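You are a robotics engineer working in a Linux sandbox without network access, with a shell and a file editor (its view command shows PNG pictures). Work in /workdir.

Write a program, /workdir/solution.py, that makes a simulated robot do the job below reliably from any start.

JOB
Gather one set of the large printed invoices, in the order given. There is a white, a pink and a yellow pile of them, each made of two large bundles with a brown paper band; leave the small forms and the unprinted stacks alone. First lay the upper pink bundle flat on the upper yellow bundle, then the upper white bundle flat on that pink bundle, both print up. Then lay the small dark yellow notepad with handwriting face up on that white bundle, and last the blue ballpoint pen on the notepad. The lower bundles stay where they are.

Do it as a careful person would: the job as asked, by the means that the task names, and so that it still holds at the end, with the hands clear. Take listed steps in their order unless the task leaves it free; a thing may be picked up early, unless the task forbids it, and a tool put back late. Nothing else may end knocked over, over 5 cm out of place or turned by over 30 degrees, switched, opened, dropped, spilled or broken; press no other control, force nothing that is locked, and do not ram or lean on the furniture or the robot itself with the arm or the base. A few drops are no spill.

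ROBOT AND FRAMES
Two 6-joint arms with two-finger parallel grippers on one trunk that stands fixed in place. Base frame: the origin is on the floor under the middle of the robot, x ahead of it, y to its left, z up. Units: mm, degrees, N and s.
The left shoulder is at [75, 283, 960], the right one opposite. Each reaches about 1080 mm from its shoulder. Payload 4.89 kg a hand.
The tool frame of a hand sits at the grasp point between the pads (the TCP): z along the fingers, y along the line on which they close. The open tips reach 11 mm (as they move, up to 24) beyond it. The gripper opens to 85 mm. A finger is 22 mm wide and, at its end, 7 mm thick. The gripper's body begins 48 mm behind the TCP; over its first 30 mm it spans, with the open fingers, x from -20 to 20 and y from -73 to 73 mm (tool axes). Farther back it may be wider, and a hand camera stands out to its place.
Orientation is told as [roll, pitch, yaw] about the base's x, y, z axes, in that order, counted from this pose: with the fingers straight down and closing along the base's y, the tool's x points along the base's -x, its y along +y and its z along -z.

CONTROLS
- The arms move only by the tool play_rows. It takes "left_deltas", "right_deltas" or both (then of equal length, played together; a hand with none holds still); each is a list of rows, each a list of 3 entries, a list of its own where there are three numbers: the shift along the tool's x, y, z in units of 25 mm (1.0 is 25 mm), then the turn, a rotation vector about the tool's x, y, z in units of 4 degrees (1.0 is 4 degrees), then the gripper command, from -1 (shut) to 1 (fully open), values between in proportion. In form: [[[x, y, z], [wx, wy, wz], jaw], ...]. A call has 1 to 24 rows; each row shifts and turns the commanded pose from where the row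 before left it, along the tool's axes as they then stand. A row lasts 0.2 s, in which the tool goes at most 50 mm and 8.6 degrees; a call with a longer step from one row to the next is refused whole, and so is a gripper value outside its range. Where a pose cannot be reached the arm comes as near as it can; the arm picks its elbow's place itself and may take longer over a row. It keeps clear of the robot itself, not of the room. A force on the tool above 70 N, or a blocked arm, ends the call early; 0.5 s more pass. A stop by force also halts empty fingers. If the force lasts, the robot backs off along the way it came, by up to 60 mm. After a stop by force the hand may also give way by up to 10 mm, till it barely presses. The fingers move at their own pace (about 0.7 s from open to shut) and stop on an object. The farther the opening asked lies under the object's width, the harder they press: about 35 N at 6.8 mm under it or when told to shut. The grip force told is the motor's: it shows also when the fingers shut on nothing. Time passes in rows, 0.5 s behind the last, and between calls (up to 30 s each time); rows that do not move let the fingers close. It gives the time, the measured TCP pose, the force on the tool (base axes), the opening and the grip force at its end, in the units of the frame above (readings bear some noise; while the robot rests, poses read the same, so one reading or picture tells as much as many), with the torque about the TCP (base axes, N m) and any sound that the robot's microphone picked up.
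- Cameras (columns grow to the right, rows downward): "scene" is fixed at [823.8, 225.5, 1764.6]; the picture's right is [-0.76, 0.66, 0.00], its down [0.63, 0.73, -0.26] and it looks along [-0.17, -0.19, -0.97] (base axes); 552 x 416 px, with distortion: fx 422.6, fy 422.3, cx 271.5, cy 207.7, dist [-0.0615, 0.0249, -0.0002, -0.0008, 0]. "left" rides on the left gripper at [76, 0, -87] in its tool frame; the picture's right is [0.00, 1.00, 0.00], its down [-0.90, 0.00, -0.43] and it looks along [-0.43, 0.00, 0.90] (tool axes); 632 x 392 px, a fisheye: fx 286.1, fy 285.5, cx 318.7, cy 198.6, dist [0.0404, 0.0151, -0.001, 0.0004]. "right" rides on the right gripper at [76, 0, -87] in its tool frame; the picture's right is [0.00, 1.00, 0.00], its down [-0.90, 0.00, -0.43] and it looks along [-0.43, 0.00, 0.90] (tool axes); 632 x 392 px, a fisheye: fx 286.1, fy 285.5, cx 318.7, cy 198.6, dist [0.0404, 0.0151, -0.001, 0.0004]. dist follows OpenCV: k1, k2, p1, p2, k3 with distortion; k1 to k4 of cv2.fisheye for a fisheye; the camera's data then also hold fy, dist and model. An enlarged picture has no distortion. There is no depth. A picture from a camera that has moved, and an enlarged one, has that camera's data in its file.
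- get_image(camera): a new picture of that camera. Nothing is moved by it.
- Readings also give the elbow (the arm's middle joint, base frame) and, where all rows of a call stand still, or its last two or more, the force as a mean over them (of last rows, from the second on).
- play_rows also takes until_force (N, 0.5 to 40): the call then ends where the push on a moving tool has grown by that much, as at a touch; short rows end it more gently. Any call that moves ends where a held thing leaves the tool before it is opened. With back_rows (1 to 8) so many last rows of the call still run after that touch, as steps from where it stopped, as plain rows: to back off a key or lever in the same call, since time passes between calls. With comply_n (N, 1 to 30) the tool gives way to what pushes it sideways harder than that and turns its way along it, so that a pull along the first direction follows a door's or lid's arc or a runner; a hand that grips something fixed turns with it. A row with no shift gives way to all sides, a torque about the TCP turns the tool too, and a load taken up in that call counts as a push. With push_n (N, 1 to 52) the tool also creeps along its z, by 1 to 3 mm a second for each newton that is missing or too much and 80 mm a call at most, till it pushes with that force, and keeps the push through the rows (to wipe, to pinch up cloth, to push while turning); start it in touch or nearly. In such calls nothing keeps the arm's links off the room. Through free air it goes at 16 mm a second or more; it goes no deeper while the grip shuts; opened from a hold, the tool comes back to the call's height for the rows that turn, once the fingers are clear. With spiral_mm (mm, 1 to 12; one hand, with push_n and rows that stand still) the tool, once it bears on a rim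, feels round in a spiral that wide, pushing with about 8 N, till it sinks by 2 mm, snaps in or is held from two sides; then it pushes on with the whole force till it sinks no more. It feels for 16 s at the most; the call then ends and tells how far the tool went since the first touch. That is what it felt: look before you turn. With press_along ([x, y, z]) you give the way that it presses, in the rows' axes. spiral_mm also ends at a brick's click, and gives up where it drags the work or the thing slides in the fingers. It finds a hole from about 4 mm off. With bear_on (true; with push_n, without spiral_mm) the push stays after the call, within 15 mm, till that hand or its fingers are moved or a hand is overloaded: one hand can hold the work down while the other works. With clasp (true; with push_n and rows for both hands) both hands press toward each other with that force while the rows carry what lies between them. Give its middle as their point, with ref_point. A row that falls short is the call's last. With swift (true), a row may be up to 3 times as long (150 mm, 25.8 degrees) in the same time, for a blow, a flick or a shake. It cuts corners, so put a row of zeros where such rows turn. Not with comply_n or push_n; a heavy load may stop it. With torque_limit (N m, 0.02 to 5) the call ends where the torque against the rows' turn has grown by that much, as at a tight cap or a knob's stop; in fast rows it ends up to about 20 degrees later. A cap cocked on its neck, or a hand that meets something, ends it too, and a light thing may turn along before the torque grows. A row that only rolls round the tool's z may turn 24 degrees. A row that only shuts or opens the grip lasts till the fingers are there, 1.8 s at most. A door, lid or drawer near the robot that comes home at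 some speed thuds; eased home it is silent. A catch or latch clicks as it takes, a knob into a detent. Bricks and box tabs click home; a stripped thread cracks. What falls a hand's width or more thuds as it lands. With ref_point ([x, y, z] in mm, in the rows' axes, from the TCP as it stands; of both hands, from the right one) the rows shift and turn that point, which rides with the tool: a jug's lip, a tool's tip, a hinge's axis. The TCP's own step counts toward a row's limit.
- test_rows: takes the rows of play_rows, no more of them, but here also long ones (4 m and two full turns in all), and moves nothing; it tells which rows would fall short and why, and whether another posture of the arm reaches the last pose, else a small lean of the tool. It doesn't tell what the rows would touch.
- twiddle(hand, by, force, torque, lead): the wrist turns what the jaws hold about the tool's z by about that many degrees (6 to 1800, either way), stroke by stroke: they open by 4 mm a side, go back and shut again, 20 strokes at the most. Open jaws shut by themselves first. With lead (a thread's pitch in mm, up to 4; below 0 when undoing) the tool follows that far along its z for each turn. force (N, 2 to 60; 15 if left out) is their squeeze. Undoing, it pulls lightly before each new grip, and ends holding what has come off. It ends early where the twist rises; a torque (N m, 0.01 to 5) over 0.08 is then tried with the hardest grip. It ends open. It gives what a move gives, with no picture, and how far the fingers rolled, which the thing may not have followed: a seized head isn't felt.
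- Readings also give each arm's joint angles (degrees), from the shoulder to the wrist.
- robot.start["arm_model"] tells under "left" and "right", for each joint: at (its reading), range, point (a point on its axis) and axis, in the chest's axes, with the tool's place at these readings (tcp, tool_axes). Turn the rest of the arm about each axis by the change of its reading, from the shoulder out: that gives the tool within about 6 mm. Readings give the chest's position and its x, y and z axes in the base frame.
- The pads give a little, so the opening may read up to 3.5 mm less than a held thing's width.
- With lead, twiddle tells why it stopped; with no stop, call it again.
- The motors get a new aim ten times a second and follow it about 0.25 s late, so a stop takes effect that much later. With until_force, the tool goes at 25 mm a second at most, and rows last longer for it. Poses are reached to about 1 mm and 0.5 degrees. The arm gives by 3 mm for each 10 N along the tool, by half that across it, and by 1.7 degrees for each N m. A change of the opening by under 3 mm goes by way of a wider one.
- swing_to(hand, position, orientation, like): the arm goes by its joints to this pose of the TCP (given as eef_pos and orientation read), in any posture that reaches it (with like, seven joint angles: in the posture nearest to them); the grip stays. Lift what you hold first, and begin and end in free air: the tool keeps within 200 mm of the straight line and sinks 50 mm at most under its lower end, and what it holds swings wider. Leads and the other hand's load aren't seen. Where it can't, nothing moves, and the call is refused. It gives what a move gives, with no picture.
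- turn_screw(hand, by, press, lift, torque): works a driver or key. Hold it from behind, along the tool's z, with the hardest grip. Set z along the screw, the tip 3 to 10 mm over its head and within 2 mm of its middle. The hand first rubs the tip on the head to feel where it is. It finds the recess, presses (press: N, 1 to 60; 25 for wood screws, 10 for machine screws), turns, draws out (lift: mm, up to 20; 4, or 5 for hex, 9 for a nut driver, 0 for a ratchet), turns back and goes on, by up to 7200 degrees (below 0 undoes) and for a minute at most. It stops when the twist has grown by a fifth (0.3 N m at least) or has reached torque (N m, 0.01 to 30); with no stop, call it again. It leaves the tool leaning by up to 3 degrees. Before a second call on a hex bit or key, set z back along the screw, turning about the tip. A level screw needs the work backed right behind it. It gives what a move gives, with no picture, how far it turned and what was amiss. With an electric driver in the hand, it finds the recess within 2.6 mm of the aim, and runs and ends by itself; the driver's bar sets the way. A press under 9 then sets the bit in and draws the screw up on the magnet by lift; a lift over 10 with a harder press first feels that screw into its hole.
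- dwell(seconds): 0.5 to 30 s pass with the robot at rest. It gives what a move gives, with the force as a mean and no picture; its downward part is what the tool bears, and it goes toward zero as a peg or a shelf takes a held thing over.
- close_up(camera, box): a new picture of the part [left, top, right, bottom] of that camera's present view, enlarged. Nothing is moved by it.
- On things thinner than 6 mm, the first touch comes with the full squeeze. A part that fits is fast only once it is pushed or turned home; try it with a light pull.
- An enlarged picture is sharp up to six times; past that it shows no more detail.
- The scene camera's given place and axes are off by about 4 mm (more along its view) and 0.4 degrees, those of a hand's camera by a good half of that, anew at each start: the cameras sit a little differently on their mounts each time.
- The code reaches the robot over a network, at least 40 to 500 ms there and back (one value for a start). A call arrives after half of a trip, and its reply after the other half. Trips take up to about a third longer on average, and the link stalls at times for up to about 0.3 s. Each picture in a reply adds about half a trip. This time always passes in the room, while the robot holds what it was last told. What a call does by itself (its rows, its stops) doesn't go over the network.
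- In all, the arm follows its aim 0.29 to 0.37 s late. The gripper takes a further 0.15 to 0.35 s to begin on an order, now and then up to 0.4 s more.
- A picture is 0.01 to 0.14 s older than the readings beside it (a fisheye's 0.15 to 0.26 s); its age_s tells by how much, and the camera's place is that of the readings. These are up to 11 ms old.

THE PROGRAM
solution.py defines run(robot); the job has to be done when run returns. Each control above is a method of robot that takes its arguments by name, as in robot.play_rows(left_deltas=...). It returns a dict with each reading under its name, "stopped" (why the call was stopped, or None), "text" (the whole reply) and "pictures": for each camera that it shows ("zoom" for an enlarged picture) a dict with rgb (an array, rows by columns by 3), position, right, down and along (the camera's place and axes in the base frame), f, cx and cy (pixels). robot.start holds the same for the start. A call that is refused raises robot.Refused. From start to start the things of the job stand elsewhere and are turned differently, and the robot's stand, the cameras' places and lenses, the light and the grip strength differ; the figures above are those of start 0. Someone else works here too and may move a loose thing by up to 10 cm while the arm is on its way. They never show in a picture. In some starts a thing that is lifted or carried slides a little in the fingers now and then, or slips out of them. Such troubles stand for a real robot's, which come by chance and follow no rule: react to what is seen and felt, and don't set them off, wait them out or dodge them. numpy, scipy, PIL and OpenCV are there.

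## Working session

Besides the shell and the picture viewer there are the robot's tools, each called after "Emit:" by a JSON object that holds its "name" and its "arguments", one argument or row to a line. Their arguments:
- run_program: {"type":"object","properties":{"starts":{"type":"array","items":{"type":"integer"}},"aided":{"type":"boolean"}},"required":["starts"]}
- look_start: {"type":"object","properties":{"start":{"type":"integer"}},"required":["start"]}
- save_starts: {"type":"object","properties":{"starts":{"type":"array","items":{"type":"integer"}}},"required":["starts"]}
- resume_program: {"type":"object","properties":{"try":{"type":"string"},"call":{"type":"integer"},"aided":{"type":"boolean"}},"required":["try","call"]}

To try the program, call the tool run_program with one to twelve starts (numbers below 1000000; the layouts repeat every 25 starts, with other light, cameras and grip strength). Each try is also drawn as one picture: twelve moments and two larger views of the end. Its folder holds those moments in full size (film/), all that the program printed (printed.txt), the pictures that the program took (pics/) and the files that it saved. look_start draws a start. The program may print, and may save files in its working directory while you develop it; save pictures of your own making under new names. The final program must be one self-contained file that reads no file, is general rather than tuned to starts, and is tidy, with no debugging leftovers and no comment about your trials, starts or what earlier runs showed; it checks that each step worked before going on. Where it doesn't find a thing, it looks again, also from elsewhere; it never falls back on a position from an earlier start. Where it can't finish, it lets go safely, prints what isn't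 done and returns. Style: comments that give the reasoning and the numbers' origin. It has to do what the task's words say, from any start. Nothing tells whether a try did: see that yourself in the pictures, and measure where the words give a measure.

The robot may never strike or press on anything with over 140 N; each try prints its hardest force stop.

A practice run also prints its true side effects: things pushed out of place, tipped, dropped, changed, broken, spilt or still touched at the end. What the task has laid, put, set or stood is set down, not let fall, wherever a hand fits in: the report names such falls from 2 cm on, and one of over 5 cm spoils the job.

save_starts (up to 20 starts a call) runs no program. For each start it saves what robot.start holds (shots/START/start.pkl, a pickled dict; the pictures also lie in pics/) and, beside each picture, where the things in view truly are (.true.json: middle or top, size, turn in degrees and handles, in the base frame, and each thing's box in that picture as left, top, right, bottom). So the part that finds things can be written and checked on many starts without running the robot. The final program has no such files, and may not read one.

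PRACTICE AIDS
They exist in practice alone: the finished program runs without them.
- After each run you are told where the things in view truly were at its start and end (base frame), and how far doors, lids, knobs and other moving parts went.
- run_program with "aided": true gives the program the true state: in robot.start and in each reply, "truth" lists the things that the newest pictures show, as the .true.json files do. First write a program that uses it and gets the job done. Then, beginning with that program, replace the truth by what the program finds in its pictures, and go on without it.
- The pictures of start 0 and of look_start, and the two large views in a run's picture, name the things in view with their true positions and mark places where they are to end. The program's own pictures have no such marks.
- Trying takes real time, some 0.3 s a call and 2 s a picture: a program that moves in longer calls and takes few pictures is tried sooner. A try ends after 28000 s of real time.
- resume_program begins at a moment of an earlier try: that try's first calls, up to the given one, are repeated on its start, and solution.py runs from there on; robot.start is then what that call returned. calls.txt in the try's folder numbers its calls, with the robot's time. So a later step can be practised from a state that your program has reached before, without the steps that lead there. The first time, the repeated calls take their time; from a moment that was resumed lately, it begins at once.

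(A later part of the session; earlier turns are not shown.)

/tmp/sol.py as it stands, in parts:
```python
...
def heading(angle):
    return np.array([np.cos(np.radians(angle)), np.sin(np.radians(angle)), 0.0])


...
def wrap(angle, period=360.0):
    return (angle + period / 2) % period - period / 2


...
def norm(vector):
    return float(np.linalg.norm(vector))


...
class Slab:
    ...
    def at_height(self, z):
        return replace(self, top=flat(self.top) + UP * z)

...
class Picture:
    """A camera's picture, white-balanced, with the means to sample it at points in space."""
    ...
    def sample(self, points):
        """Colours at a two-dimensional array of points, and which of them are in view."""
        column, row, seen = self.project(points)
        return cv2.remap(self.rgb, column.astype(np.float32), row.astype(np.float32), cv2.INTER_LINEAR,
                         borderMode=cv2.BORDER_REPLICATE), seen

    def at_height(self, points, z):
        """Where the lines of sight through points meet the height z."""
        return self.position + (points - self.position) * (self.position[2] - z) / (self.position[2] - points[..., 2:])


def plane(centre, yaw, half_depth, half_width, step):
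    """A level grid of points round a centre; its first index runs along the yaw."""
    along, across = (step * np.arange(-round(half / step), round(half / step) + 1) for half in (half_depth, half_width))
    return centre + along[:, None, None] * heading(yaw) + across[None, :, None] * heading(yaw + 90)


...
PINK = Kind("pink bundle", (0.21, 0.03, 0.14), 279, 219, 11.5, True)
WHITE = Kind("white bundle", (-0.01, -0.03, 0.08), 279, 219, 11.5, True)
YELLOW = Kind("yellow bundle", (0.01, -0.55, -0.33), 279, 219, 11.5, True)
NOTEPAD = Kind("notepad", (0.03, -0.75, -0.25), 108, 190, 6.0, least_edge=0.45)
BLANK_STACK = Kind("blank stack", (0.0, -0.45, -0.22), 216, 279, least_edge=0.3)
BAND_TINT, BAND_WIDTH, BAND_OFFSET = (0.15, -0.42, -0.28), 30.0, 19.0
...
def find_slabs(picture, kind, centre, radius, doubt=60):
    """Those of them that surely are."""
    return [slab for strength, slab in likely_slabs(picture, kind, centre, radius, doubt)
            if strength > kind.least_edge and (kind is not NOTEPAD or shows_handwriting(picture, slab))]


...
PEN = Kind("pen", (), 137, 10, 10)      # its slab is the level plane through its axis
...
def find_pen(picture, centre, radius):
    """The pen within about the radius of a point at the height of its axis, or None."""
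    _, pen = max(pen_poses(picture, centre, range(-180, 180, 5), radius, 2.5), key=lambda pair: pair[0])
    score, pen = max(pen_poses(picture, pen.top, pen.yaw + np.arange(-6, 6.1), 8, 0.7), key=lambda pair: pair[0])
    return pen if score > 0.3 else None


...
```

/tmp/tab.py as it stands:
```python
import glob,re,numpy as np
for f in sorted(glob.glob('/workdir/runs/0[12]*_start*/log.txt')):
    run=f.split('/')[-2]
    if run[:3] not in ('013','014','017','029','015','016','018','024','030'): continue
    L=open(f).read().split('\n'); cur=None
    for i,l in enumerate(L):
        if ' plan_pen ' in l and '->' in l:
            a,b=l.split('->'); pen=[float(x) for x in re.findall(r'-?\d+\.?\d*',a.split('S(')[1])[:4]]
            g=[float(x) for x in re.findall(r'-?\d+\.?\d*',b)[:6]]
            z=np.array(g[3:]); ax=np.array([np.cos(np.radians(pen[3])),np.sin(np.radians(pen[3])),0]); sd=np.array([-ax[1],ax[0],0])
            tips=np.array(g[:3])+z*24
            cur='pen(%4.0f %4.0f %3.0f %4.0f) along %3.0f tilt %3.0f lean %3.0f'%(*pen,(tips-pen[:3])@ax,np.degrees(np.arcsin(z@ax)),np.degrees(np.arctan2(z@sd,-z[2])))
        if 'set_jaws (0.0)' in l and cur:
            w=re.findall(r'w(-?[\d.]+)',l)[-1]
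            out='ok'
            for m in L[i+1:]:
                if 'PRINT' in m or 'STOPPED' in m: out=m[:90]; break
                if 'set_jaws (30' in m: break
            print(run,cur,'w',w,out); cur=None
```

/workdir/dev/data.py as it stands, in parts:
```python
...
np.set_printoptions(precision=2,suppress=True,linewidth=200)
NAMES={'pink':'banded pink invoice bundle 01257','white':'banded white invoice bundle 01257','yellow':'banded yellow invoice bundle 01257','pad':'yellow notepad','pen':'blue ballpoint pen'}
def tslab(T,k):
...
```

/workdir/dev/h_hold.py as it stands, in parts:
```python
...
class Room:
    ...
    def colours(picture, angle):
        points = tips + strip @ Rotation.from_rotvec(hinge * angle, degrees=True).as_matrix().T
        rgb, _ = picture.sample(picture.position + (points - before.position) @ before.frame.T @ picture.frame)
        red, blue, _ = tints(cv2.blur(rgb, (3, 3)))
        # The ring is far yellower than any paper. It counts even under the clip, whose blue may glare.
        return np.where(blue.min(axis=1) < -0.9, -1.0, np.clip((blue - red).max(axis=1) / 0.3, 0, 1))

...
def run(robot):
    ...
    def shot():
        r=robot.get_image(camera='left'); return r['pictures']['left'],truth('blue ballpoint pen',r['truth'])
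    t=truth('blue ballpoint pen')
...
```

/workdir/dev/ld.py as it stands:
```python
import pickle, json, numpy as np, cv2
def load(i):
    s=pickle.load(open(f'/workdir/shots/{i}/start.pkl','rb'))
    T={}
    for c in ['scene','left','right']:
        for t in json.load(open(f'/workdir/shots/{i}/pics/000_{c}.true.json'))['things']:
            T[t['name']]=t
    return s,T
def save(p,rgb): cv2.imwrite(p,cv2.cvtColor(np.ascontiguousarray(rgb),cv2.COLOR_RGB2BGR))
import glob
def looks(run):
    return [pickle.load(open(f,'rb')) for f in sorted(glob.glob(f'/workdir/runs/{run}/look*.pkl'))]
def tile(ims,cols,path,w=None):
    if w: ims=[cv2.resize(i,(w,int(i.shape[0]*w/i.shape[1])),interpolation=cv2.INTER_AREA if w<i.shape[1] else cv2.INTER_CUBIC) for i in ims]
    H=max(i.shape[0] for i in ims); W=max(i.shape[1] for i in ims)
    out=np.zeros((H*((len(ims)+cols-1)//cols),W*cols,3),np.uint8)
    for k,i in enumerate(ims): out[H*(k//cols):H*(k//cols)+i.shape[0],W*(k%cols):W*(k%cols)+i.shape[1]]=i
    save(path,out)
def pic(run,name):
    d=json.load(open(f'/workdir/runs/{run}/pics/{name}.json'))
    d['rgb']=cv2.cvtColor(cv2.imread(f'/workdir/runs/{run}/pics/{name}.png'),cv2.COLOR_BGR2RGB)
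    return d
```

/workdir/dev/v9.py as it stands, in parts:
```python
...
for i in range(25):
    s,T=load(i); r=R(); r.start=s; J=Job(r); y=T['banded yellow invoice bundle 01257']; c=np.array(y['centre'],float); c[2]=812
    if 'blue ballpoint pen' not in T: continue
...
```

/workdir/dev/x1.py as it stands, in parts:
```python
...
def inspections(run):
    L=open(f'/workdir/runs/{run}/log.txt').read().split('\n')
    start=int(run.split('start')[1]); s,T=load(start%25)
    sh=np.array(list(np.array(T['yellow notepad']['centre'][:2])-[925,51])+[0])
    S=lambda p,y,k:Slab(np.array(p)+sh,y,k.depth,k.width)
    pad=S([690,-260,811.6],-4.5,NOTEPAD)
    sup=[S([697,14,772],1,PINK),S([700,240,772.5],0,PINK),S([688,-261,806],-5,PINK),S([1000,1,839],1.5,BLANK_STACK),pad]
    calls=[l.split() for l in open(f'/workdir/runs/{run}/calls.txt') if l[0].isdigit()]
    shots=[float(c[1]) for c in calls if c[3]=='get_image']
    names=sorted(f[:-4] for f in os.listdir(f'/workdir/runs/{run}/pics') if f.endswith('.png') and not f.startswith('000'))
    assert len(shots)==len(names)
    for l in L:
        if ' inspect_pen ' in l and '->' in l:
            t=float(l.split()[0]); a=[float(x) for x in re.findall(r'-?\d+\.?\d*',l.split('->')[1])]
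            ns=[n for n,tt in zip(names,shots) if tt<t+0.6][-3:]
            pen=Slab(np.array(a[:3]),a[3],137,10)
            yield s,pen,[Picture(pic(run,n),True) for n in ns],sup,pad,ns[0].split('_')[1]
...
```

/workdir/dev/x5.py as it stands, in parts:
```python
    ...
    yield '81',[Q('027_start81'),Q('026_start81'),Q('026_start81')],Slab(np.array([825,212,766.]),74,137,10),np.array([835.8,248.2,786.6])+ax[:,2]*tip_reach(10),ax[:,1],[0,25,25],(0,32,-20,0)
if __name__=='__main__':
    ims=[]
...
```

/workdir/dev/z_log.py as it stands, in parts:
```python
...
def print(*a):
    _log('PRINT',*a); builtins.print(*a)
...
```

```bash
cd /workdir; grep -h "plan_pen\|inspect_pen" runs/017_start59/log.txt runs/013_start40/log.txt | cut -c1-260 | head; grep -v '    fit' runs/017_start59/log.txt | grep -v ' spot ' | tail -42 | cut -c1-170
```

```text
364 inspect_pen () -> (S([926.4 182.3 765.7] -2.0), ) 
364 plan_pen_grip (S([926.4 182.3 765.7] -2.0), , S([ 690.4 -262.3  811.6] -5.7), 888.1) -> (([872.7 189.1 788.9], z[0.57, -0.19, -0.8]), ([ 695.8 -208.6  837.8], z[-0.06, -0.57, -0.82])) 
401 inspect_pen () -> (S([927.6 193.4 765.7] -2.0), ) 
401 plan_pen_grip (S([927.6 193.4 765.7] -2.0), , S([ 690.4 -262.3  811.6] -5.7), 888.1) -> (([873.7 197.6 788. ], z[0.57, -0.11, -0.81]), ([ 695.8 -208.6  837.8], z[-0.06, -0.57, -0.82])) 
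437 inspect_pen () -> (S([927.5 207.2 765.7] 0.0), ) 
437 plan_pen_grip (S([927.5 207.2 765.7] 0.0), , S([ 690.4 -262.3  811.6] -5.7), 888.1) -> (([873.6 207.2 786.9], z[0.57, 0.0, -0.82]), ([ 695.8 -208.6  837.8], z[-0.06, -0.57, -0.82])) 
483 inspect_pen () -> (S([916.1 207.9 765.7] -2.0), ) 
483 plan_pen_grip (S([916.1 207.9 765.7] -2.0), , S([ 690.4 -262.3  811.6] -5.7), 888.1) -> (([864.  209.8 787.3], z[0.5, -0.02, -0.87]), ([ 695.6 -210.4  838.2], z[-0.05, -0.5, -0.87])) 
528 inspect_pen () -> (S([914.5 206.4 765.7] -3.0), ) 
528 plan_pen_grip (S([914.5 206.4 765.7] -3.0), , S([ 690.4 -262.3  811.6] -5.7), 888.1) -> (([876.6 208.4 786.9], z[0.57, -0.03, -0.82]), ([ 694.2 -224.5  837.8], z[-0.06, -0.57, -0.82])) 
left_eef_pos: [863.8, 209.5, 851.1]
left_orientation: [-0.4, -29.9, -1.9]
left_force: [0.7, 0.6, -0.6]
left_moment: [0.01, 0.04, 0.0]
left_grip_width: 0.0
left_grasp_force: 25.0
left_joint angles: [5.9, 46.1, 0.0, 82.2, 158.2, 91.6, 3.5]
left_elbow: [363.8, 384.5, 1255.7]
right_eef_pos:
500 PRINT the left hand did not get to [864. 210. 888.] (stopped in row 8 (left hand): the held thing left the tool; the commanded pose is now the measured one)
503 set_jaws (30.0) -> 30.0 left p[863.5 209.2 851.4] F[-0.2 -1.1  0.1] M[0.0, 0.02, -0.05] w30.0
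511 withdraw () -> None 
528 inspect_pen () -> (S([914.5 206.4 765.7] -3.0), ) 
528 plan_pen_grip (S([914.5 206.4 765.7] -3.0), , S([ 690.4 -262.3  811.6] -5.7), 888.1) -> (([876.6 208.4 786.9], z[0.57, -0.03, -0.82]), ([ 694.2 -224.5  837.8], z[-0.0
528 crowding 0.22
540 feel ([876.6 208.4 781.9], 3.0) -> True left p[876.2 209.1 786. ] F[-0.1 -0.8  0.8] M[0.03, -0.01, 0.0] w19.4
543 set_jaws (0.0) -> 9.5 left p[876.1 209.1 786.2] F[-0.7 -0.4  0.4] M[-0.02, 0.0, 0.01] w9.5
543 check_hold (left, pen) -> None left p[876.1 209.1 786.2] F[-0.7 -0.4  0.4] M[-0.02, 0.0, 0.01] w9.5
546 STOPPED stopped in row 12 (left hand): the held thing left the tool; the commanded pose is now the measured one left p[876.1 208.7 888. ] F[ 0.5 -0.1 -0.1] M[0.0, 0.0
left_eef_pos: [876.1, 208.7, 888.0]
left_orientation: [0.3, -34.9, -3.1]
left_force: [0.5, -0.1, -0.1]
left_mean force: [0.02, 0.29, 0.15]
left_moment: [0.0, 0.0, 0.0]
left_grip_width: 0.0
left_grasp_force: 25.4
left_joint angles: [5.9, 44.6, 0.0, 82.0, 161.5, 91.9, 2.3]
left_elbow: [35
546 PRINT the left hand did not get to [877. 208. 888.] (stopped in row 12 (left hand): the held thing left the tool; the commanded pose is now the measured one)
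549 set_jaws (30.0) -> 30.1 left p[876.1 208.8 888. ] F[0.8 0.1 0.1] M[0.02, -0.01, -0.03] w30.1
558 withdraw () -> None 
577 inspect_pen () -> (S([870.8 206.  765.7] -1.0), ) 
577 plan_pen_grip (S([870.8 206.  765.7] -1.0), , S([ 690.4 -262.3  811.6] -5.7), 888.1) -> (([860.6 206.1 787.4], z[0.42, -0.01, -0.91]), ([ 691.4 -252.   838.3], z[-0.0
577 crowding 0.26
589 feel ([860.6 206.1 782.4], 3.0) -> True left p[861.9 206.5 786.5] F[ 0.6 -0.8  0.1] M[-0.02, 0.02, 0.02] w19.7
592 set_jaws (0.0) -> 9.8 left p[861.9 206.5 786.6] F[0.  0.2 0.1] M[0.01, -0.02, -0.01] w9.8
592 check_hold (left, pen) -> None left p[861.9 206.5 786.6] F[0.  0.2 0.1] M[0.01, -0.02, -0.01] w9.8
603 check_hold (left, pen) -> None left p[ 691.7 -251.9  848.2] F[ 1.   0.5 -0.1] M[-0.03, 0.03, -0.01] w9.8
605 feel ([ 691.4 -252.   830.3], 2.5) -> True left p[ 691.9 -251.2  838.4] F[-0.6  0.9  0.2] M[-0.01, 0.02, 0.0] w9.8
608 set_jaws (30.0) -> 30.4 left p[ 691.9 -251.2  838.5] F[ 0.1 -0.5  0.3] M[-0.02, -0.02, 0.04] w30.4
626 withdraw () -> None 
626 PRINT The set is gathered.
```

```bash
cd /workdir; sed -i "s/' plan_pen ' in l/' plan_pen' in l/" /tmp/tab.py; python /tmp/tab.py | cut -c1-150; cat > /tmp/tab2.py <<'EOF'
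import sys,os,json; sys.path.insert(0,'/workdir/dev')
from ld import *
for run in sorted(os.listdir('/workdir/runs')):
    if run[:3] not in('031',): continue
    names=sorted(f[:-5] for f in os.listdir(f'/workdir/runs/{run}/pics') if f.endswith('t.json'))
    out=[]
    for n in names:
        d=json.load(open(f'/workdir/runs/{run}/pics/{n}.json'))
        y=np.array(d['right']); z=-0.43*np.array(d['down'])+0.9*np.array(d['along']); x=np.cross(y,z)
        tcp=np.array(d['position'])-76*x+87*z
        if tcp[2]<800: out.append('%s tips%s tilt %.0f lean %.0f'%(n,(tcp+24*z).round().astype(int),np.degrees(np.arcsin(x[2])),np.degrees(np.arcsin(y[2]))))
    print(run,*out,sep='\n    ')
EOF
python /tmp/tab2.py
```

```text
013_start40 pen( 922  214 766   74) along  40 tilt -10 lean  -6 w 9.6 ok
013_start41 pen( 923  162 766   74) along  40 tilt -10 lean  -6 w 10.0 ok
013_start42 pen( 872  113 766   74) along  40 tilt -10 lean   0 w 9.7 ok
013_start43 pen( 871  211 766   74) along  40 tilt -15 lean  -0 w 9.6 ok
013_start44 pen( 871  163 766   75) along  40 tilt -10 lean  -0 w 9.5 ok
013_start45 pen( 873  211 766   74) along  40 tilt -15 lean  -0 w 9.6 ok
013_start46 pen( 873  161 766   74) along  40 tilt -10 lean   0 w 9.8 ok
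013_start47 pen( 873  211 766   74) along  40 tilt -10 lean   0 w 9.6 ok
014_start13 pen( 874  213 766   74) along  40 tilt -10 lean   0 w 9.5 ok
014_start18 pen( 871  242 766   75) along  48 tilt  -5 lean  -0 w 9.7 ok
014_start20 pen( 873  212 766   75) along  40 tilt -10 lean  -0 w 9.5 ok
014_start31 pen( 824  212 766   74) along  40 tilt -10 lean   0 w 9.3 ok
014_start35 pen( 923  213 766   74) along  40 tilt -10 lean  -6 w 9.9 ok
014_start9 pen( 927  184 766   -2) along -48 tilt  35 lean  -6 w 0.0 405 PRINT the pen is not in the hand
015_start9 pen( 928  195 766   -2) along -40 tilt  35 lean  -6 w 10.6 ok
016_start9 pen( 928  220 766   -1) along -40 tilt  30 lean  -0 w 9.6 ok
017_start50 pen( 875  245 766   94) along -32 tilt   5 lean   0 w 9.7 ok
017_start51 pen( 934  219 766 -182) along  40 tilt -35 lean   0 w 9.5 ok
017_start52 pen( 879  162 766 -181) along  40 tilt -35 lean   0 w 12.0 ok
017_start54 pen( 935  151 766  172) along  40 tilt -35 lean  -0 w 9.5 ok
017_start55 pen( 945  249 766  177) along -32 tilt -10 lean  -6 w 10.1 478 STOPPED stopped in row 8 (left hand): the held thing left the tool; the com
017_start55 pen( 947  253 766 -182) along -24 tilt -10 lean  -6 w 9.6 ok
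017_start57 pen( 975  143 766    0) along -40 tilt  35 lean   0 w 10.5 ok
017_start58 pen( 924  257 766   90) along -40 tilt   5 lean  -6 w 9.9 ok
017_start59 pen( 928  207 766    0) along -40 tilt  35 lean   0 w 9.6 455 STOPPED stopped in row 12 (left hand): the held thing left the tool; the com
017_start59 pen( 916  208 766   -2) along -40 tilt  30 lean  -0 w 9.7 500 STOPPED stopped in row 8 (left hand): the held thing left the tool; the comm
017_start59 pen( 914  206 766   -3) along -24 tilt  35 lean  -0 w 9.5 546 STOPPED stopped in row 12 (left hand): the held thing left the tool; the com
017_start59 pen( 871  206 766   -1) along  -0 tilt  25 lean  -0 w 9.8 ok
024_start7 pen( 914   17 766  -80) along -40 tilt  40 lean  12 w 0.0 664 PRINT the pen is not in the hand
024_start7 pen( 920   95 766  -86) along -40 tilt  15 lean   0 w 9.7 ok
029_start81 pen( 825  212 766   74) along  40 tilt -15 lean  -0 w 9.6 ok
029_start85 pen( 924  212 766   75) along  40 tilt -10 lean  -6 w 9.9 ok
029_start86 pen( 922  164 766   74) along  40 tilt -10 lean  -6 w 9.7 ok
029_start87 pen( 874  113 766   74) along  40 tilt -15 lean  -0 w 9.6 ok
031_start150
    024_right tips[693  17 770] tilt 0 lean 0
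    080_right tips[702 242 774] tilt -15 lean -0
    210_left tips[877 216 762] tilt 5 lean -0
031_start151
    033_right tips[696  17 770] tilt 0 lean 0
    108_right tips[619  11 770] tilt 0 lean 0
    227_right tips[706 243 774] tilt -15 lean 0
    511_left tips[894 220 767] tilt -35 lean 0
    583_left tips[1002  220  765] tilt -15 lean -6
    611_right tips[786 103 778] tilt -20 lean 6
    636_right tips[710  -8 773] tilt 0 lean -0
031_start152
    024_right tips[647 -40 770] tilt -0 lean -0
    078_right tips[656 186 771] tilt 0 lean 0
    238_left tips[840 142 768] tilt -35 lean -6
    283_right tips[822 124 766] tilt -30 lean 0
    346_right tips[823 123 766] tilt -30 lean -0
    373_left tips[822 128 766] tilt -30 lean 0
    395_left tips[820 129 766] tilt -30 lean 0
    417_left tips[818 128 767] tilt -35 lean -0
031_start153
    021_left tips[697  64 770] tilt -0 lean 0
    085_left tips[704 290 771] tilt 0 lean -0
    209_left tips[871 246 764] tilt 10 lean 0
031_start154
    032_right tips[694 -36 770] tilt -0 lean 0
    083_right tips[703 193 771] tilt -5 lean 0
    281_left tips[889 176 767] tilt -34 lean -0
031_start155
    024_right tips[693  10 770] tilt -0 lean 0
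    076_right tips[702 239 774] tilt -15 lean -0
    190_left tips[899 213 767] tilt -35 lean -0
031_start156
    021_left tips[641  61 770] tilt 0 lean 0
    073_left tips[646 287 771] tilt 0 lean 0
    192_left tips[833 248 763] tilt 10 lean 0
031_start157
    027_right tips[748 -39 770] tilt -0 lean -0
    080_right tips[755 191 774] tilt -15 lean 0
031_start158
031_start159
    033_right tips[700  14 770] tilt 0 lean 0
    085_right tips[709 246 774] tilt -15 lean -0
    232_left tips[885 214 767] tilt -35 lean -0
```

```bash
cd /workdir
cd dev; cat > y1.py <<'EOF'
# colour statistics at true places
import sys,os; sys.path.insert(0,'/tmp')
from ld import *
from sol import *
rows=[]
for i in sorted(map(int,os.listdir('../shots'))):
    s,T=load(i)
    for cam in ('scene','left','right'):
        P=Picture(s['pictures'][cam],cam!='scene'); P.rgb=np.asarray(s['pictures'][cam]['rgb'],np.float32)
        r={'i':i,'cam':cam}
        for c in ('pink','yellow','white'):
            t=T.get(f'banded {c} invoice bundle 01257')
            if not t: continue
            top=np.array(t['centre'])+[0,0,6]; yaw=t.get('turn',t.get('turned',t.get('yaw')))+90
            rgb,seen=P.sample(plane(top+heading(yaw)*19,yaw,6,90,2))
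            if seen.mean()>0.4: r['band_'+c]=np.median(rgb[seen],0)
            rgb,seen=P.sample(plane(top-heading(yaw)*65,yaw,55,90,2))
            if seen.mean()>0.4: r[c]=np.percentile(rgb[seen],60,axis=0)
        t=T.get('yellow notepad')
        if t:
            rgb,seen=P.sample(plane(np.array(t['centre'])+[0,0,3],0,40,80,2))
            if seen.mean()>0.5: r['pad']=np.median(rgb[seen],0)
            rgb,seen=P.sample(plane(np.array(t['centre'])+[-230,380,-82],0,90,40,2))
            if seen.mean()>0.5: r['table']=np.median(rgb[seen],0)
        if cam!='scene':
            im=P.rgb; h,w=im.shape[:2]
            r['finger']=np.concatenate([im[int(h*.84):int(h*.95),int(w*a):int(w*b)].reshape(-1,3) for a,b in((.24,.28),(.72,.76))]).mean(0)
        rows.append(r)
pickle.dump(rows,open('/tmp/colours.pkl','wb'))
EOF
cp ../solution.py /tmp/sol.py; python -c "
from ld import *
s,T=load(1000); print(T['yellow notepad'])"; python y1.py; python -c "import matplotlib; print(matplotlib.__version__)"
```

```text
{'name': 'yellow notepad', 'centre': [925.0, 51.0, 842.0], 'size': [190.0, 108.0, 6.0], 'yaw': -90.0, 'tilt': 0, 'foot_top_z': [839.0, 845.0], 'box': [485, 292, 565, 335]}Traceback (most recent call last):
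  File "<string>", line 1, in <module>
    import matplotlib; print(matplotlib.__version__)
    ^^^^^^^^^^^^^^^^^
ModuleNotFoundError: No module named 'matplotlib'
```

```bash
cd /workdir/dev; cat > y2.py <<'EOF'
import pickle,numpy as np
rows=pickle.load(open('/tmp/colours.pkl','rb'))
def t(c): l=np.log(c/255+0.02); return np.array([l[0]-l[1],l[2]-l[1]])
for cam in('scene','left','right'):
    R=[r for r in rows if r['cam']==cam]
    for k in('white','table','finger','pink','yellow','band_white','band_pink','band_yellow','pad'):
        a=np.array([r[k] for r in R if k in r])
        if len(a)<5: continue
        tt=np.array([t(c) for c in a])
        q=[0,3,25,50,75,97,100]
        print(cam,k,len(a),'red',np.percentile(tt[:,0],q).round(2),'blue',np.percentile(tt[:,1],q).round(2),'G',np.percentile(a[:,1],[0,10,50,90,100]).round())
print()
R=[r for r in rows if r['cam']=='left' and 'table' in r and 'white' in r]
for r in sorted(R,key=lambda r:-np.abs(t(r['table'])).sum())[:14]: print(r['i'],*[(k,r[k].round().astype(int).tolist(),t(r[k]).round(2).tolist()) for k in('table','finger','white')])
d=np.array([t(r['finger'])-t(r['table']) for r in R]); print(d.mean(0),d.std(0))
EOF
python y2.py
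```

```text
scene white 140 red [-0.07 -0.05 -0.02 -0.    0.02  0.05  0.13] blue [-0.06 -0.05 -0.01  0.01  0.04  0.07  0.08] G [129. 159. 186. 215. 255.]
scene table 139 red [-0.21 -0.05 -0.    0.02  0.04  0.08  0.15] blue [-0.08 -0.06 -0.01  0.01  0.04  0.07  0.13] G [ 97. 142. 172. 202. 255.]
scene pink 140 red [0.   0.16 0.2  0.22 0.24 0.28 0.37] blue [-0.01  0.02  0.06  0.08  0.11  0.14  0.16] G [ 91. 112. 137. 162. 254.]
scene yellow 140 red [-0.05 -0.03  0.    0.02  0.03  0.07  0.15] blue [-0.58 -0.55 -0.48 -0.45 -0.43 -0.34 -0.01] G [128. 158. 198. 230. 255.]
scene band_white 140 red [-0.    0.09  0.14  0.15  0.17  0.21  0.29] blue [-0.45 -0.43 -0.38 -0.35 -0.32 -0.25 -0.14] G [105. 129. 152. 178. 255.]
scene band_pink 140 red [0.   0.1  0.14 0.16 0.18 0.21 0.3 ] blue [-0.45 -0.43 -0.37 -0.35 -0.32 -0.24 -0.15] G [101. 125. 151. 179. 254.]
scene band_yellow 140 red [-0.    0.1   0.13  0.15  0.17  0.21  0.29] blue [-0.46 -0.44 -0.38 -0.35 -0.33 -0.27 -0.12] G [ 68. 126. 155. 189. 255.]
scene pad 140 red [-0.03 -0.02  0.02  0.04  0.06  0.09  0.17] blue [-0.74 -0.71 -0.64 -0.6  -0.56 -0.36 -0.08] G [121. 147. 174. 205. 255.]
left white 140 red [-0.14 -0.06 -0.01  0.    0.02  0.05  0.09] blue [-0.07 -0.04 -0.    0.01  0.03  0.07  0.09] G [143. 177. 203. 235. 255.]
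left table 125 red [-0.12 -0.05  0.    0.02  0.04  0.07  0.11] blue [-0.07 -0.04 -0.    0.02  0.04  0.08  0.1 ] G [132. 160. 181. 215. 230.]
left finger 140 red [-0.14 -0.04  0.01  0.03  0.06  0.09  0.15] blue [-0.3  -0.2  -0.11 -0.08 -0.05  0.01  0.03] G [15. 22. 30. 45. 65.]
left pink 136 red [0.08 0.16 0.2  0.22 0.24 0.27 0.28] blue [-0.    0.03  0.06  0.08  0.1   0.15  0.17] G [101. 124. 150. 176. 206.]
left yellow 79 red [-0.12 -0.05 -0.    0.02  0.03  0.07  0.08] blue [-0.58 -0.53 -0.49 -0.47 -0.43 -0.34 -0.31] G [142. 178. 214. 244. 255.]
left band_white 140 red [0.01 0.09 0.13 0.16 0.17 0.21 0.21] blue [-0.45 -0.42 -0.37 -0.35 -0.32 -0.27 -0.24] G [116. 142. 165. 201. 235.]
left band_pink 85 red [0.01 0.09 0.14 0.16 0.17 0.19 0.21] blue [-0.44 -0.42 -0.37 -0.35 -0.33 -0.27 -0.24] G [117. 132. 161. 187. 207.]
left band_yellow 56 red [0.01 0.07 0.13 0.15 0.17 0.19 0.2 ] blue [-0.44 -0.41 -0.36 -0.34 -0.32 -0.27 -0.23] G [121. 143. 172. 199. 214.]
right white 118 red [-0.09 -0.06 -0.02 -0.    0.01  0.04  0.06] blue [-0.06 -0.05 -0.    0.01  0.04  0.07  0.09] G [126. 183. 211. 250. 255.]
right table 43 red [-0.04 -0.03  0.    0.02  0.03  0.07  0.09] blue [-0.05 -0.04 -0.    0.02  0.04  0.06  0.06] G [162. 172. 194. 222. 255.]
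right finger 140 red [-0.07 -0.04  0.01  0.04  0.06  0.1   0.12] blue [-0.21 -0.16 -0.09 -0.06 -0.03  0.02  0.03] G [ 9. 24. 32. 47. 88.]
right pink 136 red [0.11 0.13 0.2  0.22 0.24 0.27 0.29] blue [-0.    0.02  0.07  0.09  0.11  0.15  0.16] G [ 89. 129. 157. 194. 228.]
right yellow 140 red [-0.06 -0.04 -0.    0.01  0.02  0.06  0.07] blue [-0.58 -0.53 -0.46 -0.43 -0.36 -0.19 -0.11] G [130. 184. 225. 254. 255.]
right band_white 59 red [0.06 0.1  0.13 0.15 0.17 0.2  0.2 ] blue [-0.45 -0.43 -0.37 -0.34 -0.32 -0.28 -0.28] G [104. 144. 167. 197. 240.]
right band_pink 71 red [0.07 0.1  0.13 0.15 0.18 0.2  0.21] blue [-0.45 -0.43 -0.37 -0.34 -0.32 -0.28 -0.27] G [107. 136. 165. 202. 232.]
right band_yellow 139 red [0.   0.03 0.12 0.14 0.17 0.2  0.22] blue [-0.45 -0.4  -0.36 -0.33 -0.31 -0.26 -0.23] G [108. 147. 182. 224. 255.]

1017 ('table', [190, 215, 239], [-0.11999999731779099, 0.10000000149011612]) ('finger', [26, 31, 32], [-0.14000000059604645, 0.029999999329447746]) ('white', [195, 225, 247], [-0.14000000059604645, 0.09000000357627869])
1005 ('table', [162, 176, 195], [-0.07999999821186066, 0.10000000149011612]) ('finger', [25, 28, 28], [-0.07999999821186066, 0.009999999776482582]) ('white', [187, 207, 228], [-0.10000000149011612, 0.09000000357627869])
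1066 ('table', [156, 165, 180], [-0.05000000074505806, 0.09000000357627869]) ('finger', [22, 23, 23], [-0.05000000074505806, 0.009999999776482582]) ('white', [161, 174, 190], [-0.07000000029802322, 0.07999999821186066])
9 ('table', [246, 220, 214], [0.10999999940395355, -0.029999999329447746]) ('finger', [40, 34, 29], [0.15000000596046448, -0.10999999940395355]) ('white', [250, 229, 221], [0.09000000357627869, -0.03999999910593033])
17 ('table', [168, 175, 190], [-0.03999999910593033, 0.07999999821186066]) ('finger', [34, 36, 35], [-0.029999999329447746, -0.029999999329447746]) ('white', [200, 211, 228], [-0.05000000074505806, 0.07000000029802322])
1061 ('table', [203, 187, 179], [0.07999999821186066, -0.05000000074505806]) ('finger', [29, 26, 21], [0.10999999940395355, -0.18000000715255737]) ('white', [216, 204, 195], [0.05999999865889549, -0.03999999910593033])
16 ('table', [194, 183, 171], [0.05999999865889549, -0.07000000029802322]) ('finger', [57, 53, 38], [0.05999999865889549, -0.30000001192092896]) ('white', [205, 198, 184], [0.03999999910593033, -0.07000000029802322])
1088 ('table', [128, 135, 144], [-0.05000000074505806, 0.05999999865889549]) ('finger', [18, 20, 20], [-0.05999999865889549, -0.0]) ('white', [144, 155, 165], [-0.07000000029802322, 0.05999999865889549])
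19 ('table', [190, 193, 213], [-0.009999999776482582, 0.10000000149011612]) ('finger', [25, 25, 26], [-0.0, 0.019999999552965164]) ('white', [201, 207, 227], [-0.029999999329447746, 0.09000000357627869])
1054 ('table', [194, 203, 217], [-0.03999999910593033, 0.05999999865889549]) ('finger', [27, 28, 28], [-0.03999999910593033, -0.019999999552965164]) ('white', [210, 223, 234], [-0.05999999865889549, 0.05000000074505806])
1062 ('table', [149, 156, 166], [-0.03999999910593033, 0.05999999865889549]) ('finger', [27, 28, 25], [-0.03999999910593033, -0.10999999940395355]) ('white', [160, 171, 182], [-0.07000000029802322, 0.05999999865889549])
1035 ('table', [227, 210, 204], [0.07999999821186066, -0.029999999329447746]) ('finger', [39, 35, 31], [0.09000000357627869, -0.10000000149011612]) ('white', [236, 223, 217], [0.05999999865889549, -0.019999999552965164])
18 ('table', [249, 230, 226], [0.07999999821186066, -0.019999999552965164]) ('finger', [38, 34, 30], [0.10000000149011612, -0.09000000357627869]) ('white', [254, 247, 243], [0.029999999329447746, -0.019999999552965164])
1000 ('table', [162, 151, 148], [0.07000000029802322, -0.019999999552965164]) ('finger', [24, 21, 19], [0.09000000357627869, -0.07999999821186066]) ('white', [182, 172, 168], [0.05000000074505806, -0.019999999552965164])
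[ 0.01539916 -0.09860105] [0.01310277 0.04550349]
```

```bash
cd /workdir/dev; nproc; cat > y3.py <<'EOF'
import sys,os; sys.path.insert(0,'/tmp')
from ld import *
from sol import *
def t(c): l=np.log(c/255+0.02); return np.array([l[0]-l[1],l[2]-l[1]],float)
for run in sys.argv[1:]:
    i=int(run.split('start')[1]); s,T=load(i%25)
    names=sorted(f[:-4] for f in os.listdir(f'../runs/{run}/pics') if f.endswith('.png'))
    for n in names[:24]:
        d=pic(run,n); P=Picture(d,'scene' not in n); P.rgb=np.asarray(d['rgb'],np.float32); out=''
        for c in ('yellow','white'):
            tt=T[f'banded {c} invoice bundle 01257']; top=np.array(tt['centre'])+[0,0,6]; yaw=tt['yaw']+90
            rgb,seen=P.sample(plane(top+heading(yaw)*19,yaw,6,90,2))
            if seen.mean()>0.4: out+=f' band_{c} {np.median(rgb[seen],0).astype(int)}'
            rgb,seen=P.sample(plane(top-heading(yaw)*65,yaw,55,90,2))
            if seen.mean()>0.4: out+=f' {c} {np.percentile(rgb[seen],60,axis=0).astype(int)}'
        g=P.rgb.mean(2); m=g>3
        print(n,'mean %.0f lin %.0f med %.0f p90 %.0f'%(g[m].mean(),(((g[m]/255)**2.2).mean())**(1/2.2)*255,np.median(g[m]),np.percentile(g[m],90)),out)
EOF
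python y3.py 031_start158; python y3.py 031_start151 | head -14
python - <<'EOF'
import pickle,numpy as np
rows=pickle.load(open('/tmp/colours.pkl','rb'))
def t(c): l=np.log(c/255+0.02); return np.array([l[0]-l[1],l[2]-l[1]])
a=np.array([t(r['white']) for r in rows if 'white' in r and r['white'].max()<250]); k=np.polyfit(a[:,0],a[:,1],1); print(k,np.percentile(a[:,1]+0.7*a[:,0],[0,1,10,50,90,99,100]).round(3))
EOF
```

```text
2
000_left mean 123 lin 144 med 108 p90 215  yellow [242 242 171] band_white [220 189 127] white [221 220 214]
000_right mean 127 lin 147 med 118 p90 213  band_yellow [224 199 135] yellow [231 232 164] white [215 215 210]
000_scene mean 162 lin 180 med 193 p90 238  band_yellow [254 223 148] yellow [254 254 179] band_white [247 204 134] white [251 246 236]
006_scene mean 159 lin 178 med 188 p90 237  band_yellow [254 226 150] yellow [254 254 184] band_white [249 206 136] white [253 249 239]
009_left mean 165 lin 184 med 193 p90 244  band_yellow [254 241 166] yellow [254 254 200] band_white [240 204 135]
011_left mean 146 lin 165 med 168 p90 229  band_yellow [245 220 153] yellow [249 249 184] band_white [222 190 127] white [218 215 208]
014_left mean 145 lin 168 med 177 p90 229  band_yellow [239 215 149] yellow [242 241 187]
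016_left mean 137 lin 159 med 150 p90 224  band_yellow [237 214 149] yellow [239 238 183] band_white [220 189 126] white [209 207 200]
019_left mean 146 lin 165 med 174 p90 225  band_white [226 194 130]
021_left mean 149 lin 168 med 171 p90 233  band_yellow [254 229 159] band_white [236 202 136] white [243 242 237]
024_left mean 134 lin 158 med 130 p90 224 
026_left mean 128 lin 152 med 125 p90 222  band_yellow [235 212 147] yellow [237 236 179]
029_left mean 151 lin 172 med 155 p90 240  band_white [231 196 130] white [248 247 242]
031_left mean 134 lin 159 med 118 p90 236  band_yellow [254 230 159] yellow [254 254 193] band_white [233 199 133] white [235 233 225]
034_left mean 151 lin 172 med 172 p90 237  band_yellow [248 223 155] yellow [252 251 192]
036_left mean 128 lin 153 med 105 p90 224  band_yellow [236 212 148] yellow [239 239 183]
039_left mean 133 lin 154 med 132 p90 219  band_white [226 195 131] white [235 233 229]
041_left mean 128 lin 150 med 122 p90 220  band_white [230 198 133] white [237 235 230]
044_left mean 137 lin 159 med 118 p90 227  band_yellow [230 202 137] yellow [239 236 163]
046_left mean 121 lin 148 med 106 p90 237  band_yellow [254 231 161] yellow [254 254 198]
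057_scene mean 160 lin 179 med 189 p90 238  band_yellow [254 228 151] yellow [254 254 186] band_white [250 207 137] white [253 250 241]
060_left mean 155 lin 174 med 180 p90 233  band_yellow [249 224 156] yellow [251 251 189] band_white [224 191 127]
062_left mean 152 lin 172 med 175 p90 236  band_yellow [254 229 159] yellow [254 254 191] band_white [231 198 132] white [227 224 217]
065_left mean 152 lin 176 med 186 p90 240  band_yellow [251 226 157] yellow [253 253 196]
000_left mean 154 lin 170 med 185 p90 218  band_white [219 177 119] white [236 224 220]
000_right mean 144 lin 164 med 140 p90 229  band_yellow [254 224 144] yellow [255 254 168] white [254 244 223]
000_scene mean 150 lin 168 med 176 p90 232  band_yellow [231 192 131] yellow [248 241 157] band_white [216 177 128] white [232 223 218]
012_right mean 150 lin 167 med 169 p90 223  band_white [254 187 119] white [253 215 196]
014_right mean 149 lin 164 med 177 p90 215  band_yellow [254 179 113] yellow [254 226 134] band_white [205 143  87] white [216 177 161]
017_right mean 133 lin 153 med 152 p90 213  band_yellow [254 180 114] yellow [254 227 132] band_white [211 148  90] white [220 181 164]
020_right mean 121 lin 141 med 121 p90 207  band_white [204 142  87] white [213 176 159]
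022_right mean 137 lin 155 med 160 p90 213  band_yellow [220 154  95] yellow [243 198 110] band_white [227 159  99] white [235 194 176]
025_right mean 155 lin 170 med 183 p90 220  band_yellow [254 184 116] yellow [254 234 138] band_white [212 148  90] white [224 184 167]
028_right mean 123 lin 142 med 140 p90 200  band_yellow [233 164 103] yellow [253 209 121] band_white [192 134  81] white [203 167 152]
033_right mean 119 lin 131 med 120 p90 188 
040_right mean 146 lin 162 med 173 p90 216  band_yellow [254 181 114] yellow [254 226 133] band_white [249 175 110] white [218 180 163]
042_right mean 131 lin 152 med 149 p90 212  yellow [254 227 131] band_white [249 175 110] white [224 184 167]
045_right mean 124 lin 145 med 121 p90 212  band_white [246 173 108] white [225 186 168]
[-0.74324389  0.01332109] [-0.054 -0.046 -0.012  0.013  0.039  0.064  0.079]
```

```bash
cd /workdir/dev; grep ' spot ' ../runs/029_start85/log.txt | cut -c1-150 | head -40; head -12 ../runs/029_start85/calls.txt; ls ../runs/029_start85/pics | grep png | tr '\n' ' '
```

```text
5 spot (, white bundle, [780.   0. 800.], 600) -> S([746.8 290.3 796. ] 0.6) 
5 spot (, yellow bundle, [780.   0. 800.], 600) -> S([ 738.3 -205.8  803. ] -5.1) 
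5 spot (, pink bundle, [780.   0. 800.], 600) -> S([744.6  65.9 800. ] 1.8) 
18 spot (, white bundle, [746.8 290.3 796. ], 190) -> S([754.8 288.1 783. ] 0.6) 
21 spot (, pink bundle, [744.6  65.9 800. ], 190) -> S([748.5  60.9 783. ] 1.8) 
24 spot (, yellow bundle, [ 738.3 -205.8  803. ], 190) -> S([ 738.5 -215.5  786. ] -5.4) 
28 spot (, pink bundle, [748.5  60.9 783. ], 190) -> S([748.9  61.8 783. ] 1.8) 
45 spot (, pink bundle, [670.5  59.3 783.7], 190) -> S([670.3  59.1 781.7] 1.8) 
90 spot (, pink bundle, [ 669.4 -209.7  794.1], 190) -> S([ 670.4 -209.9  794.1] -5.7) 
108 spot (, pink bundle, [ 738.5 -215.5  794.5], 190) -> S([ 739.  -215.7  794.5] -5.7) 
112 spot (, white bundle, [754.8 288.1 783. ], 190) -> S([756.1 288.4 781. ] 0.6) 
128 spot (, white bundle, [676.8 287.6 784.2], 190) -> S([676.7 286.7 782.2] 1.2) 
178 spot (, white bundle, [ 670.6 -209.   805. ], 190) -> S([ 669.8 -208.9  806. ] -5.7) 
195 spot (, white bundle, [ 739.  -215.7  805.9], 190) -> S([ 737.6 -216.3  807.9] -5.4) 
200 spot (, notepad, [780.   0. 800.], 600) -> S([971.  104.1 845. ] 0.6) 
205 spot (, notepad, [971.  104.1 845. ], 190) -> S([975.9  99.8 845. ] 0.0) 
222 spot (, notepad, [959.4  97.  845.2], 190) -> S([958.9  97.6 845.2] 2.1) 
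272 spot (, notepad, [ 616.6 -205.6  811.3], 190) -> S([ 615.9 -208.4  808.3] -4.8) 
289 spot (, notepad, [ 738.4 -216.8  811.6], 190) -> S([ 739.1 -216.6  809.6] -5.4) 
296 spot (, pen, [780.   0. 800.], 600) -> S([917.5 216.1 765.9] 75.0) 
302 spot (, pen, [917.5 216.1 765.9], 190) -> S([925.8 211.3 765.9] 75.0) 
304 spot (, pen, [925.8 211.3 765.9], 190) -> S([925.8 211.3 765.9] 75.0) 
308 spot (, pen, [925.8 211.3 765.9], 30) -> S([924.1 214.3 765.9] 75.0) 
315 spot (, pen, [925.8 211.3 765.9], 30) -> S([923.4 209.3 765.9] 75.0) 
355 spot (, pen, [ 738.2 -214.1  816.6], 190) -> S([ 740.4 -216.8  816.6] 85.0) 
357 spot (, notepad, [ 738.3 -216.   811.6], 190) -> S([ 739.4 -216.8  808.6] -5.1) 
1 1.7 s play_rows
2 5.4 s play_rows
3 11.7 s play_rows
4 15.9 s swing_to
5 18.2 s play_rows
6 18.4 s get_image
7 21.2 s play_rows
8 21.4 s get_image
9 24.3 s play_rows
10 24.5 s get_image
11 27.5 s play_rows
12 27.6 s get_image
000_left.png 000_right.png 000_scene.png 009_left.png 011_left.png 014_left.png 016_left.png 021_left.png 028_left.png 054_left.png 059_left.png 066_left.png 068_left.png 073_left.png 078_left.png 107_left.png 112_left.png 118_left.png 120_scene.png 122_left.png 127_left.png 131_left.png 157_left.png 161_left.png 166_left.png 169_scene.png 171_left.png 173_left.png 175_left.png 179_left.png 187_left.png 189_left.png 191_left.png 199_left.png 201_left.png 
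```

```bash
cd /workdir/dev; cat > bench.py <<'EOF'
# perception benchmark: logged looks with synthetic light + saved starts with real light.  bench.py [looks|shots|hard] 
import sys,os,re,time; sys.path.insert(0,'/tmp')
os.environ['OMP_NUM_THREADS']='1'; os.environ['OPENBLAS_NUM_THREADS']='1'
from ld import *
import sol; from sol import *
from multiprocessing import Pool
cv2.setNumThreads(1)
K={k.name:k for k in (PINK,WHITE,YELLOW,NOTEPAD,PEN,BLANK_STACK)}
num=lambda s:[float(x) for x in re.findall(r'-?\d+\.?\d*',s)]
def look_cases():
    out=[]
    for run in sorted(os.listdir('../runs')):
        if run[:3] not in('013','014','017','029'): continue
        shots=[float(l.split()[1]) for l in open(f'../runs/{run}/calls.txt') if 'get_image' in l]
        names=sorted(f[:-4] for f in os.listdir(f'../runs/{run}/pics') if f.endswith('.png') and not f.startswith('000'))
        seen=set()
        for l in open(f'../runs/{run}/log.txt'):
            m=re.match(r'(\d+) spot \(, ([a-z ]+), (\[.*\]), 190\) -> S(.*)',l)
            if m:
                n=[n for n,t in zip(names,shots) if t<int(m[1])+0.6][-1]
                if n not in seen and 'scene' not in n: seen.add(n); out.append((run,n,m[2],num(m[3]),num(m[4])))
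            m=re.match(r'(\d+) support_of \(notepad, S(.*)\) -> \(S(.*)',l)
            if m and num(m[3])[2]>825:
                n=[n for n,t in zip(names,shots) if t<int(m[1])+0.6][-1]; c=num(m[2])[:3]; c[2]-=6
                out.append((run,n,'blank stack',c,num(m[3])[:4]))
    return out
def relight(rgb,k,red,green=0):
    a=rgb.astype(np.float32); g=a[...,1]; lv=np.percentile(g,85)
    if k: a=np.minimum(a*k/lv,1)*235
    a=a*np.exp(np.array([red+green,0,-0.7*red+green])-max(0,red,-0.7*red)*0.3)
    return np.clip(a,0,255).astype(np.uint8)
def find(P,kind,c,r):
    c=np.array(c,float)
    if kind is PEN: return [p for p in [find_pen(P,c,r)] if p]
    return find_slabs(P,kind,c,r,*([0] if kind is BLANK_STACK else []))
def judge(P,kind,res,want,tol):
    if not res: return 'miss',0
    w=np.array(want[:3])
    if kind is BLANK_STACK: res=sorted(res,key=lambda s:norm(s.top-w))
    e=norm(P.at_height(res[0].top,w[2])-w); a=abs(wrap(res[0].yaw-want[3],360 if kind is PEN else 180))
    return ('ok' if e<tol and a<4 and abs(res[0].top[2]-w[2])<tol*2 else 'BAD'),(round(e,1),round(a,1),round(res[0].top[2]-w[2]))
def do_look(a):
    (run,n,k,c,want),light=a; d=pic(run,n); d['rgb']=relight(d['rgb'],*light); P=Picture(d,True)
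    if k=='pen': c=[c[0],c[1],want[2]]
    return (k,light,run,n)+judge(P,K[k],find(P,K[k],c,190),want,5)
TN={'pink bundle':'banded pink invoice bundle 01257','white bundle':'banded white invoice bundle 01257','yellow bundle':'banded yellow invoice bundle 01257','notepad':'yellow notepad','pen':'blue ballpoint pen'}
def do_shot(a):
    i,cam,k=a; s,T=load(i); P=Picture(s['pictures'][cam],cam!='scene'); t=T.get(TN[k])
    if not t: return None
    w=np.array(t['centre'])+[0,0,0 if k=='pen' else t['size'][2]/2]; yaw=t['yaw']+(180 if k=='pen' else 90)
    if cam=='scene': res=find(P,K[k],[780,0,766 if k=='pen' else 800],600)
    else:
        if P.sample(plane(w,yaw,K[k].depth/2,K[k].width/2,5))[1].mean()<0.7: return None
        res=find(P,K[k],w,190)
    return (k,cam,i,'')+judge(P,K[k],res,list(w)+[yaw],25 if cam=='scene' else 12)
def report(R):
    from collections import Counter
    R=[r for r in R if r]
    for key in sorted({r[:2] for r in R},key=str):
        c=Counter(r[4] for r in R if r[:2]==key); print(key,dict(c),' '.join(f'{str(r[2]).replace("_start","/")}:{r[3]}'+(str(r[5]).replace(' ','') if r[4]=='BAD' else '') for r in R if r[:2]==key and r[4]!='ok')[:int(os.environ.get('W',150))])
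if __name__=='__main__':
    kinds=os.environ.get('KINDS','pink bundle,white bundle,yellow bundle,notepad,pen,blank stack').split(',')
    N=int(os.environ.get('N',12)); t0=time.time()
    with Pool(2) as p:
        if sys.argv[1]=='looks':
            C=look_cases(); rng=np.random.default_rng(int(os.environ.get('SEED',0))); jobs=[]
            for light in eval(os.environ.get('L','[(0,0),(0,0.2),(0,-0.2),(1.15,0),(1.3,0)]')):
                for k in kinds:
                    cs=[c for c in C if c[2]==k]; jobs+=[(cs[j],light) for j in rng.permutation(len(cs))[:N]]
            report(p.map(do_look,jobs,4))
        else:
            ids=eval(os.environ['IDS']) if 'IDS' in os.environ else sorted(map(int,os.listdir('../shots')))
            report(p.map(do_shot,[(i,cam,k) for i in ids for cam in sys.argv[2].split(',') for k in kinds if k in TN],4))
    print('%.0f s'%(time.time()-t0))
EOF
W=90 python bench.py looks
```

```text
Traceback (most recent call last):
  File "/workdir/dev/bench.py", line 66, in <module>
    C=look_cases(); rng=np.random.default_rng(int(os.environ.get('SEED',0))); jobs=[]
  File "/workdir/dev/bench.py", line 20, in look_cases
    n=[n for n,t in zip(names,shots) if t<int(m[1])+0.6][-1]
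      ~~~~~~~~~~~~~~~~~~~~~~~~~~~~~~~~~~~~~~~~~~~~~~~~~~^^^^
IndexError: list index out of range
```

```bash
cd /workdir/dev; sed -i 's/if t<int(m\[1\])+0.6\]\[-1\]/if t>int(m[1])-0.5][0]/' bench.py; W=90 python bench.py looks
```

```text
('blank stack', (0, -0.2)) {'ok': 10, 'miss': 1, 'BAD': 1} 029/85:122_left 017/55:143_right(34.6,np.float64(88.8),0)
('blank stack', (0, 0)) {'ok': 12} 
('blank stack', (0, 0.2)) {'miss': 4, 'ok': 8} 017/59:122_right 029/87:130_right 017/50:122_right 017/50:133_right
('blank stack', (1.15, 0)) {'ok': 3, 'miss': 9} 017/54:125_right 029/85:131_left 017/52:134_right 017/52:143_right 017/51:134_right 017/58
('blank stack', (1.3, 0)) {'miss': 12} 017/50:122_right 029/87:139_right 017/54:135_right 017/51:134_right 017/59:131_right 017/5
('notepad', (0, -0.2)) {'ok': 11, 'miss': 1} 013/44:127_right
('notepad', (0, 0)) {'ok': 12} 
('notepad', (0, 0.2)) {'miss': 10, 'ok': 2} 014/13:119_left 017/57:171_right 029/87:166_right 017/59:162_right 029/86:157_right 013/40
('notepad', (1.15, 0)) {'ok': 11, 'miss': 1} 013/44:127_right
('notepad', (1.3, 0)) {'ok': 11, 'miss': 1} 014/31:194_left
('pen', (0, -0.2)) {'ok': 12} 
('pen', (0, 0)) {'ok': 12} 
('pen', (0, 0.2)) {'miss': 2, 'ok': 10} 014/9:241_left 013/45:162_left
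('pen', (1.15, 0)) {'ok': 12} 
('pen', (1.3, 0)) {'ok': 12} 
('pink bundle', (0, -0.2)) {'miss': 5, 'ok': 7} 017/52:070_right 017/55:059_right 029/85:016_left 029/85:066_left 017/55:034_right
('pink bundle', (0, 0)) {'ok': 12} 
('pink bundle', (0, 0.2)) {'ok': 3, 'miss': 9} 013/42:065_right 014/35:011_left 017/50:067_right 014/13:011_left 017/58:057_right 013/47:
('pink bundle', (1.15, 0)) {'miss': 12} 014/9:014_right 014/9:057_right 014/20:010_left 017/50:067_right 013/45:016_left 029/86:06
('pink bundle', (1.3, 0)) {'miss': 12} 014/18:033_left 017/50:031_right 014/13:011_left 013/42:055_right 017/59:031_right 013/43:
('white bundle', (0, -0.2)) {'ok': 10, 'miss': 2} 029/85:068_left 017/52:120_right
('white bundle', (0, 0)) {'ok': 12} 
('white bundle', (0, 0.2)) {'miss': 9, 'ok': 3} 013/40:075_left 013/43:099_left 013/41:113_right 013/47:064_left 017/50:107_right 014/20:0
('white bundle', (1.15, 0)) {'ok': 4, 'miss': 8} 017/59:012_right 017/58:012_right 017/52:085_right 014/20:008_left 017/51:072_right 013/41
('white bundle', (1.3, 0)) {'miss': 12} 013/45:074_left 029/85:009_left 017/50:118_right 029/85:078_left 017/59:081_right 017/51:1
('yellow bundle', (0, -0.2)) {'miss': 2, 'ok': 10} 029/81:018_left 029/85:014_left
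('yellow bundle', (0, 0)) {'ok': 12} 
('yellow bundle', (0, 0.2)) {'miss': 9, 'ok': 3} 014/35:014_left 013/42:017_right 013/44:017_right 014/31:052_left 014/31:028_left 017/51:0
('yellow bundle', (1.15, 0)) {'ok': 3, 'miss': 7, 'BAD': 2} 029/85:014_left 017/55:017_right 017/58:017_right(25.4,np.float64(0.3),6) 029/81:008_left 
('yellow bundle', (1.3, 0)) {'miss': 12} 014/35:014_left 014/9:017_right 017/57:019_right 017/54:017_right 017/51:017_right 013/44:
118 s
```

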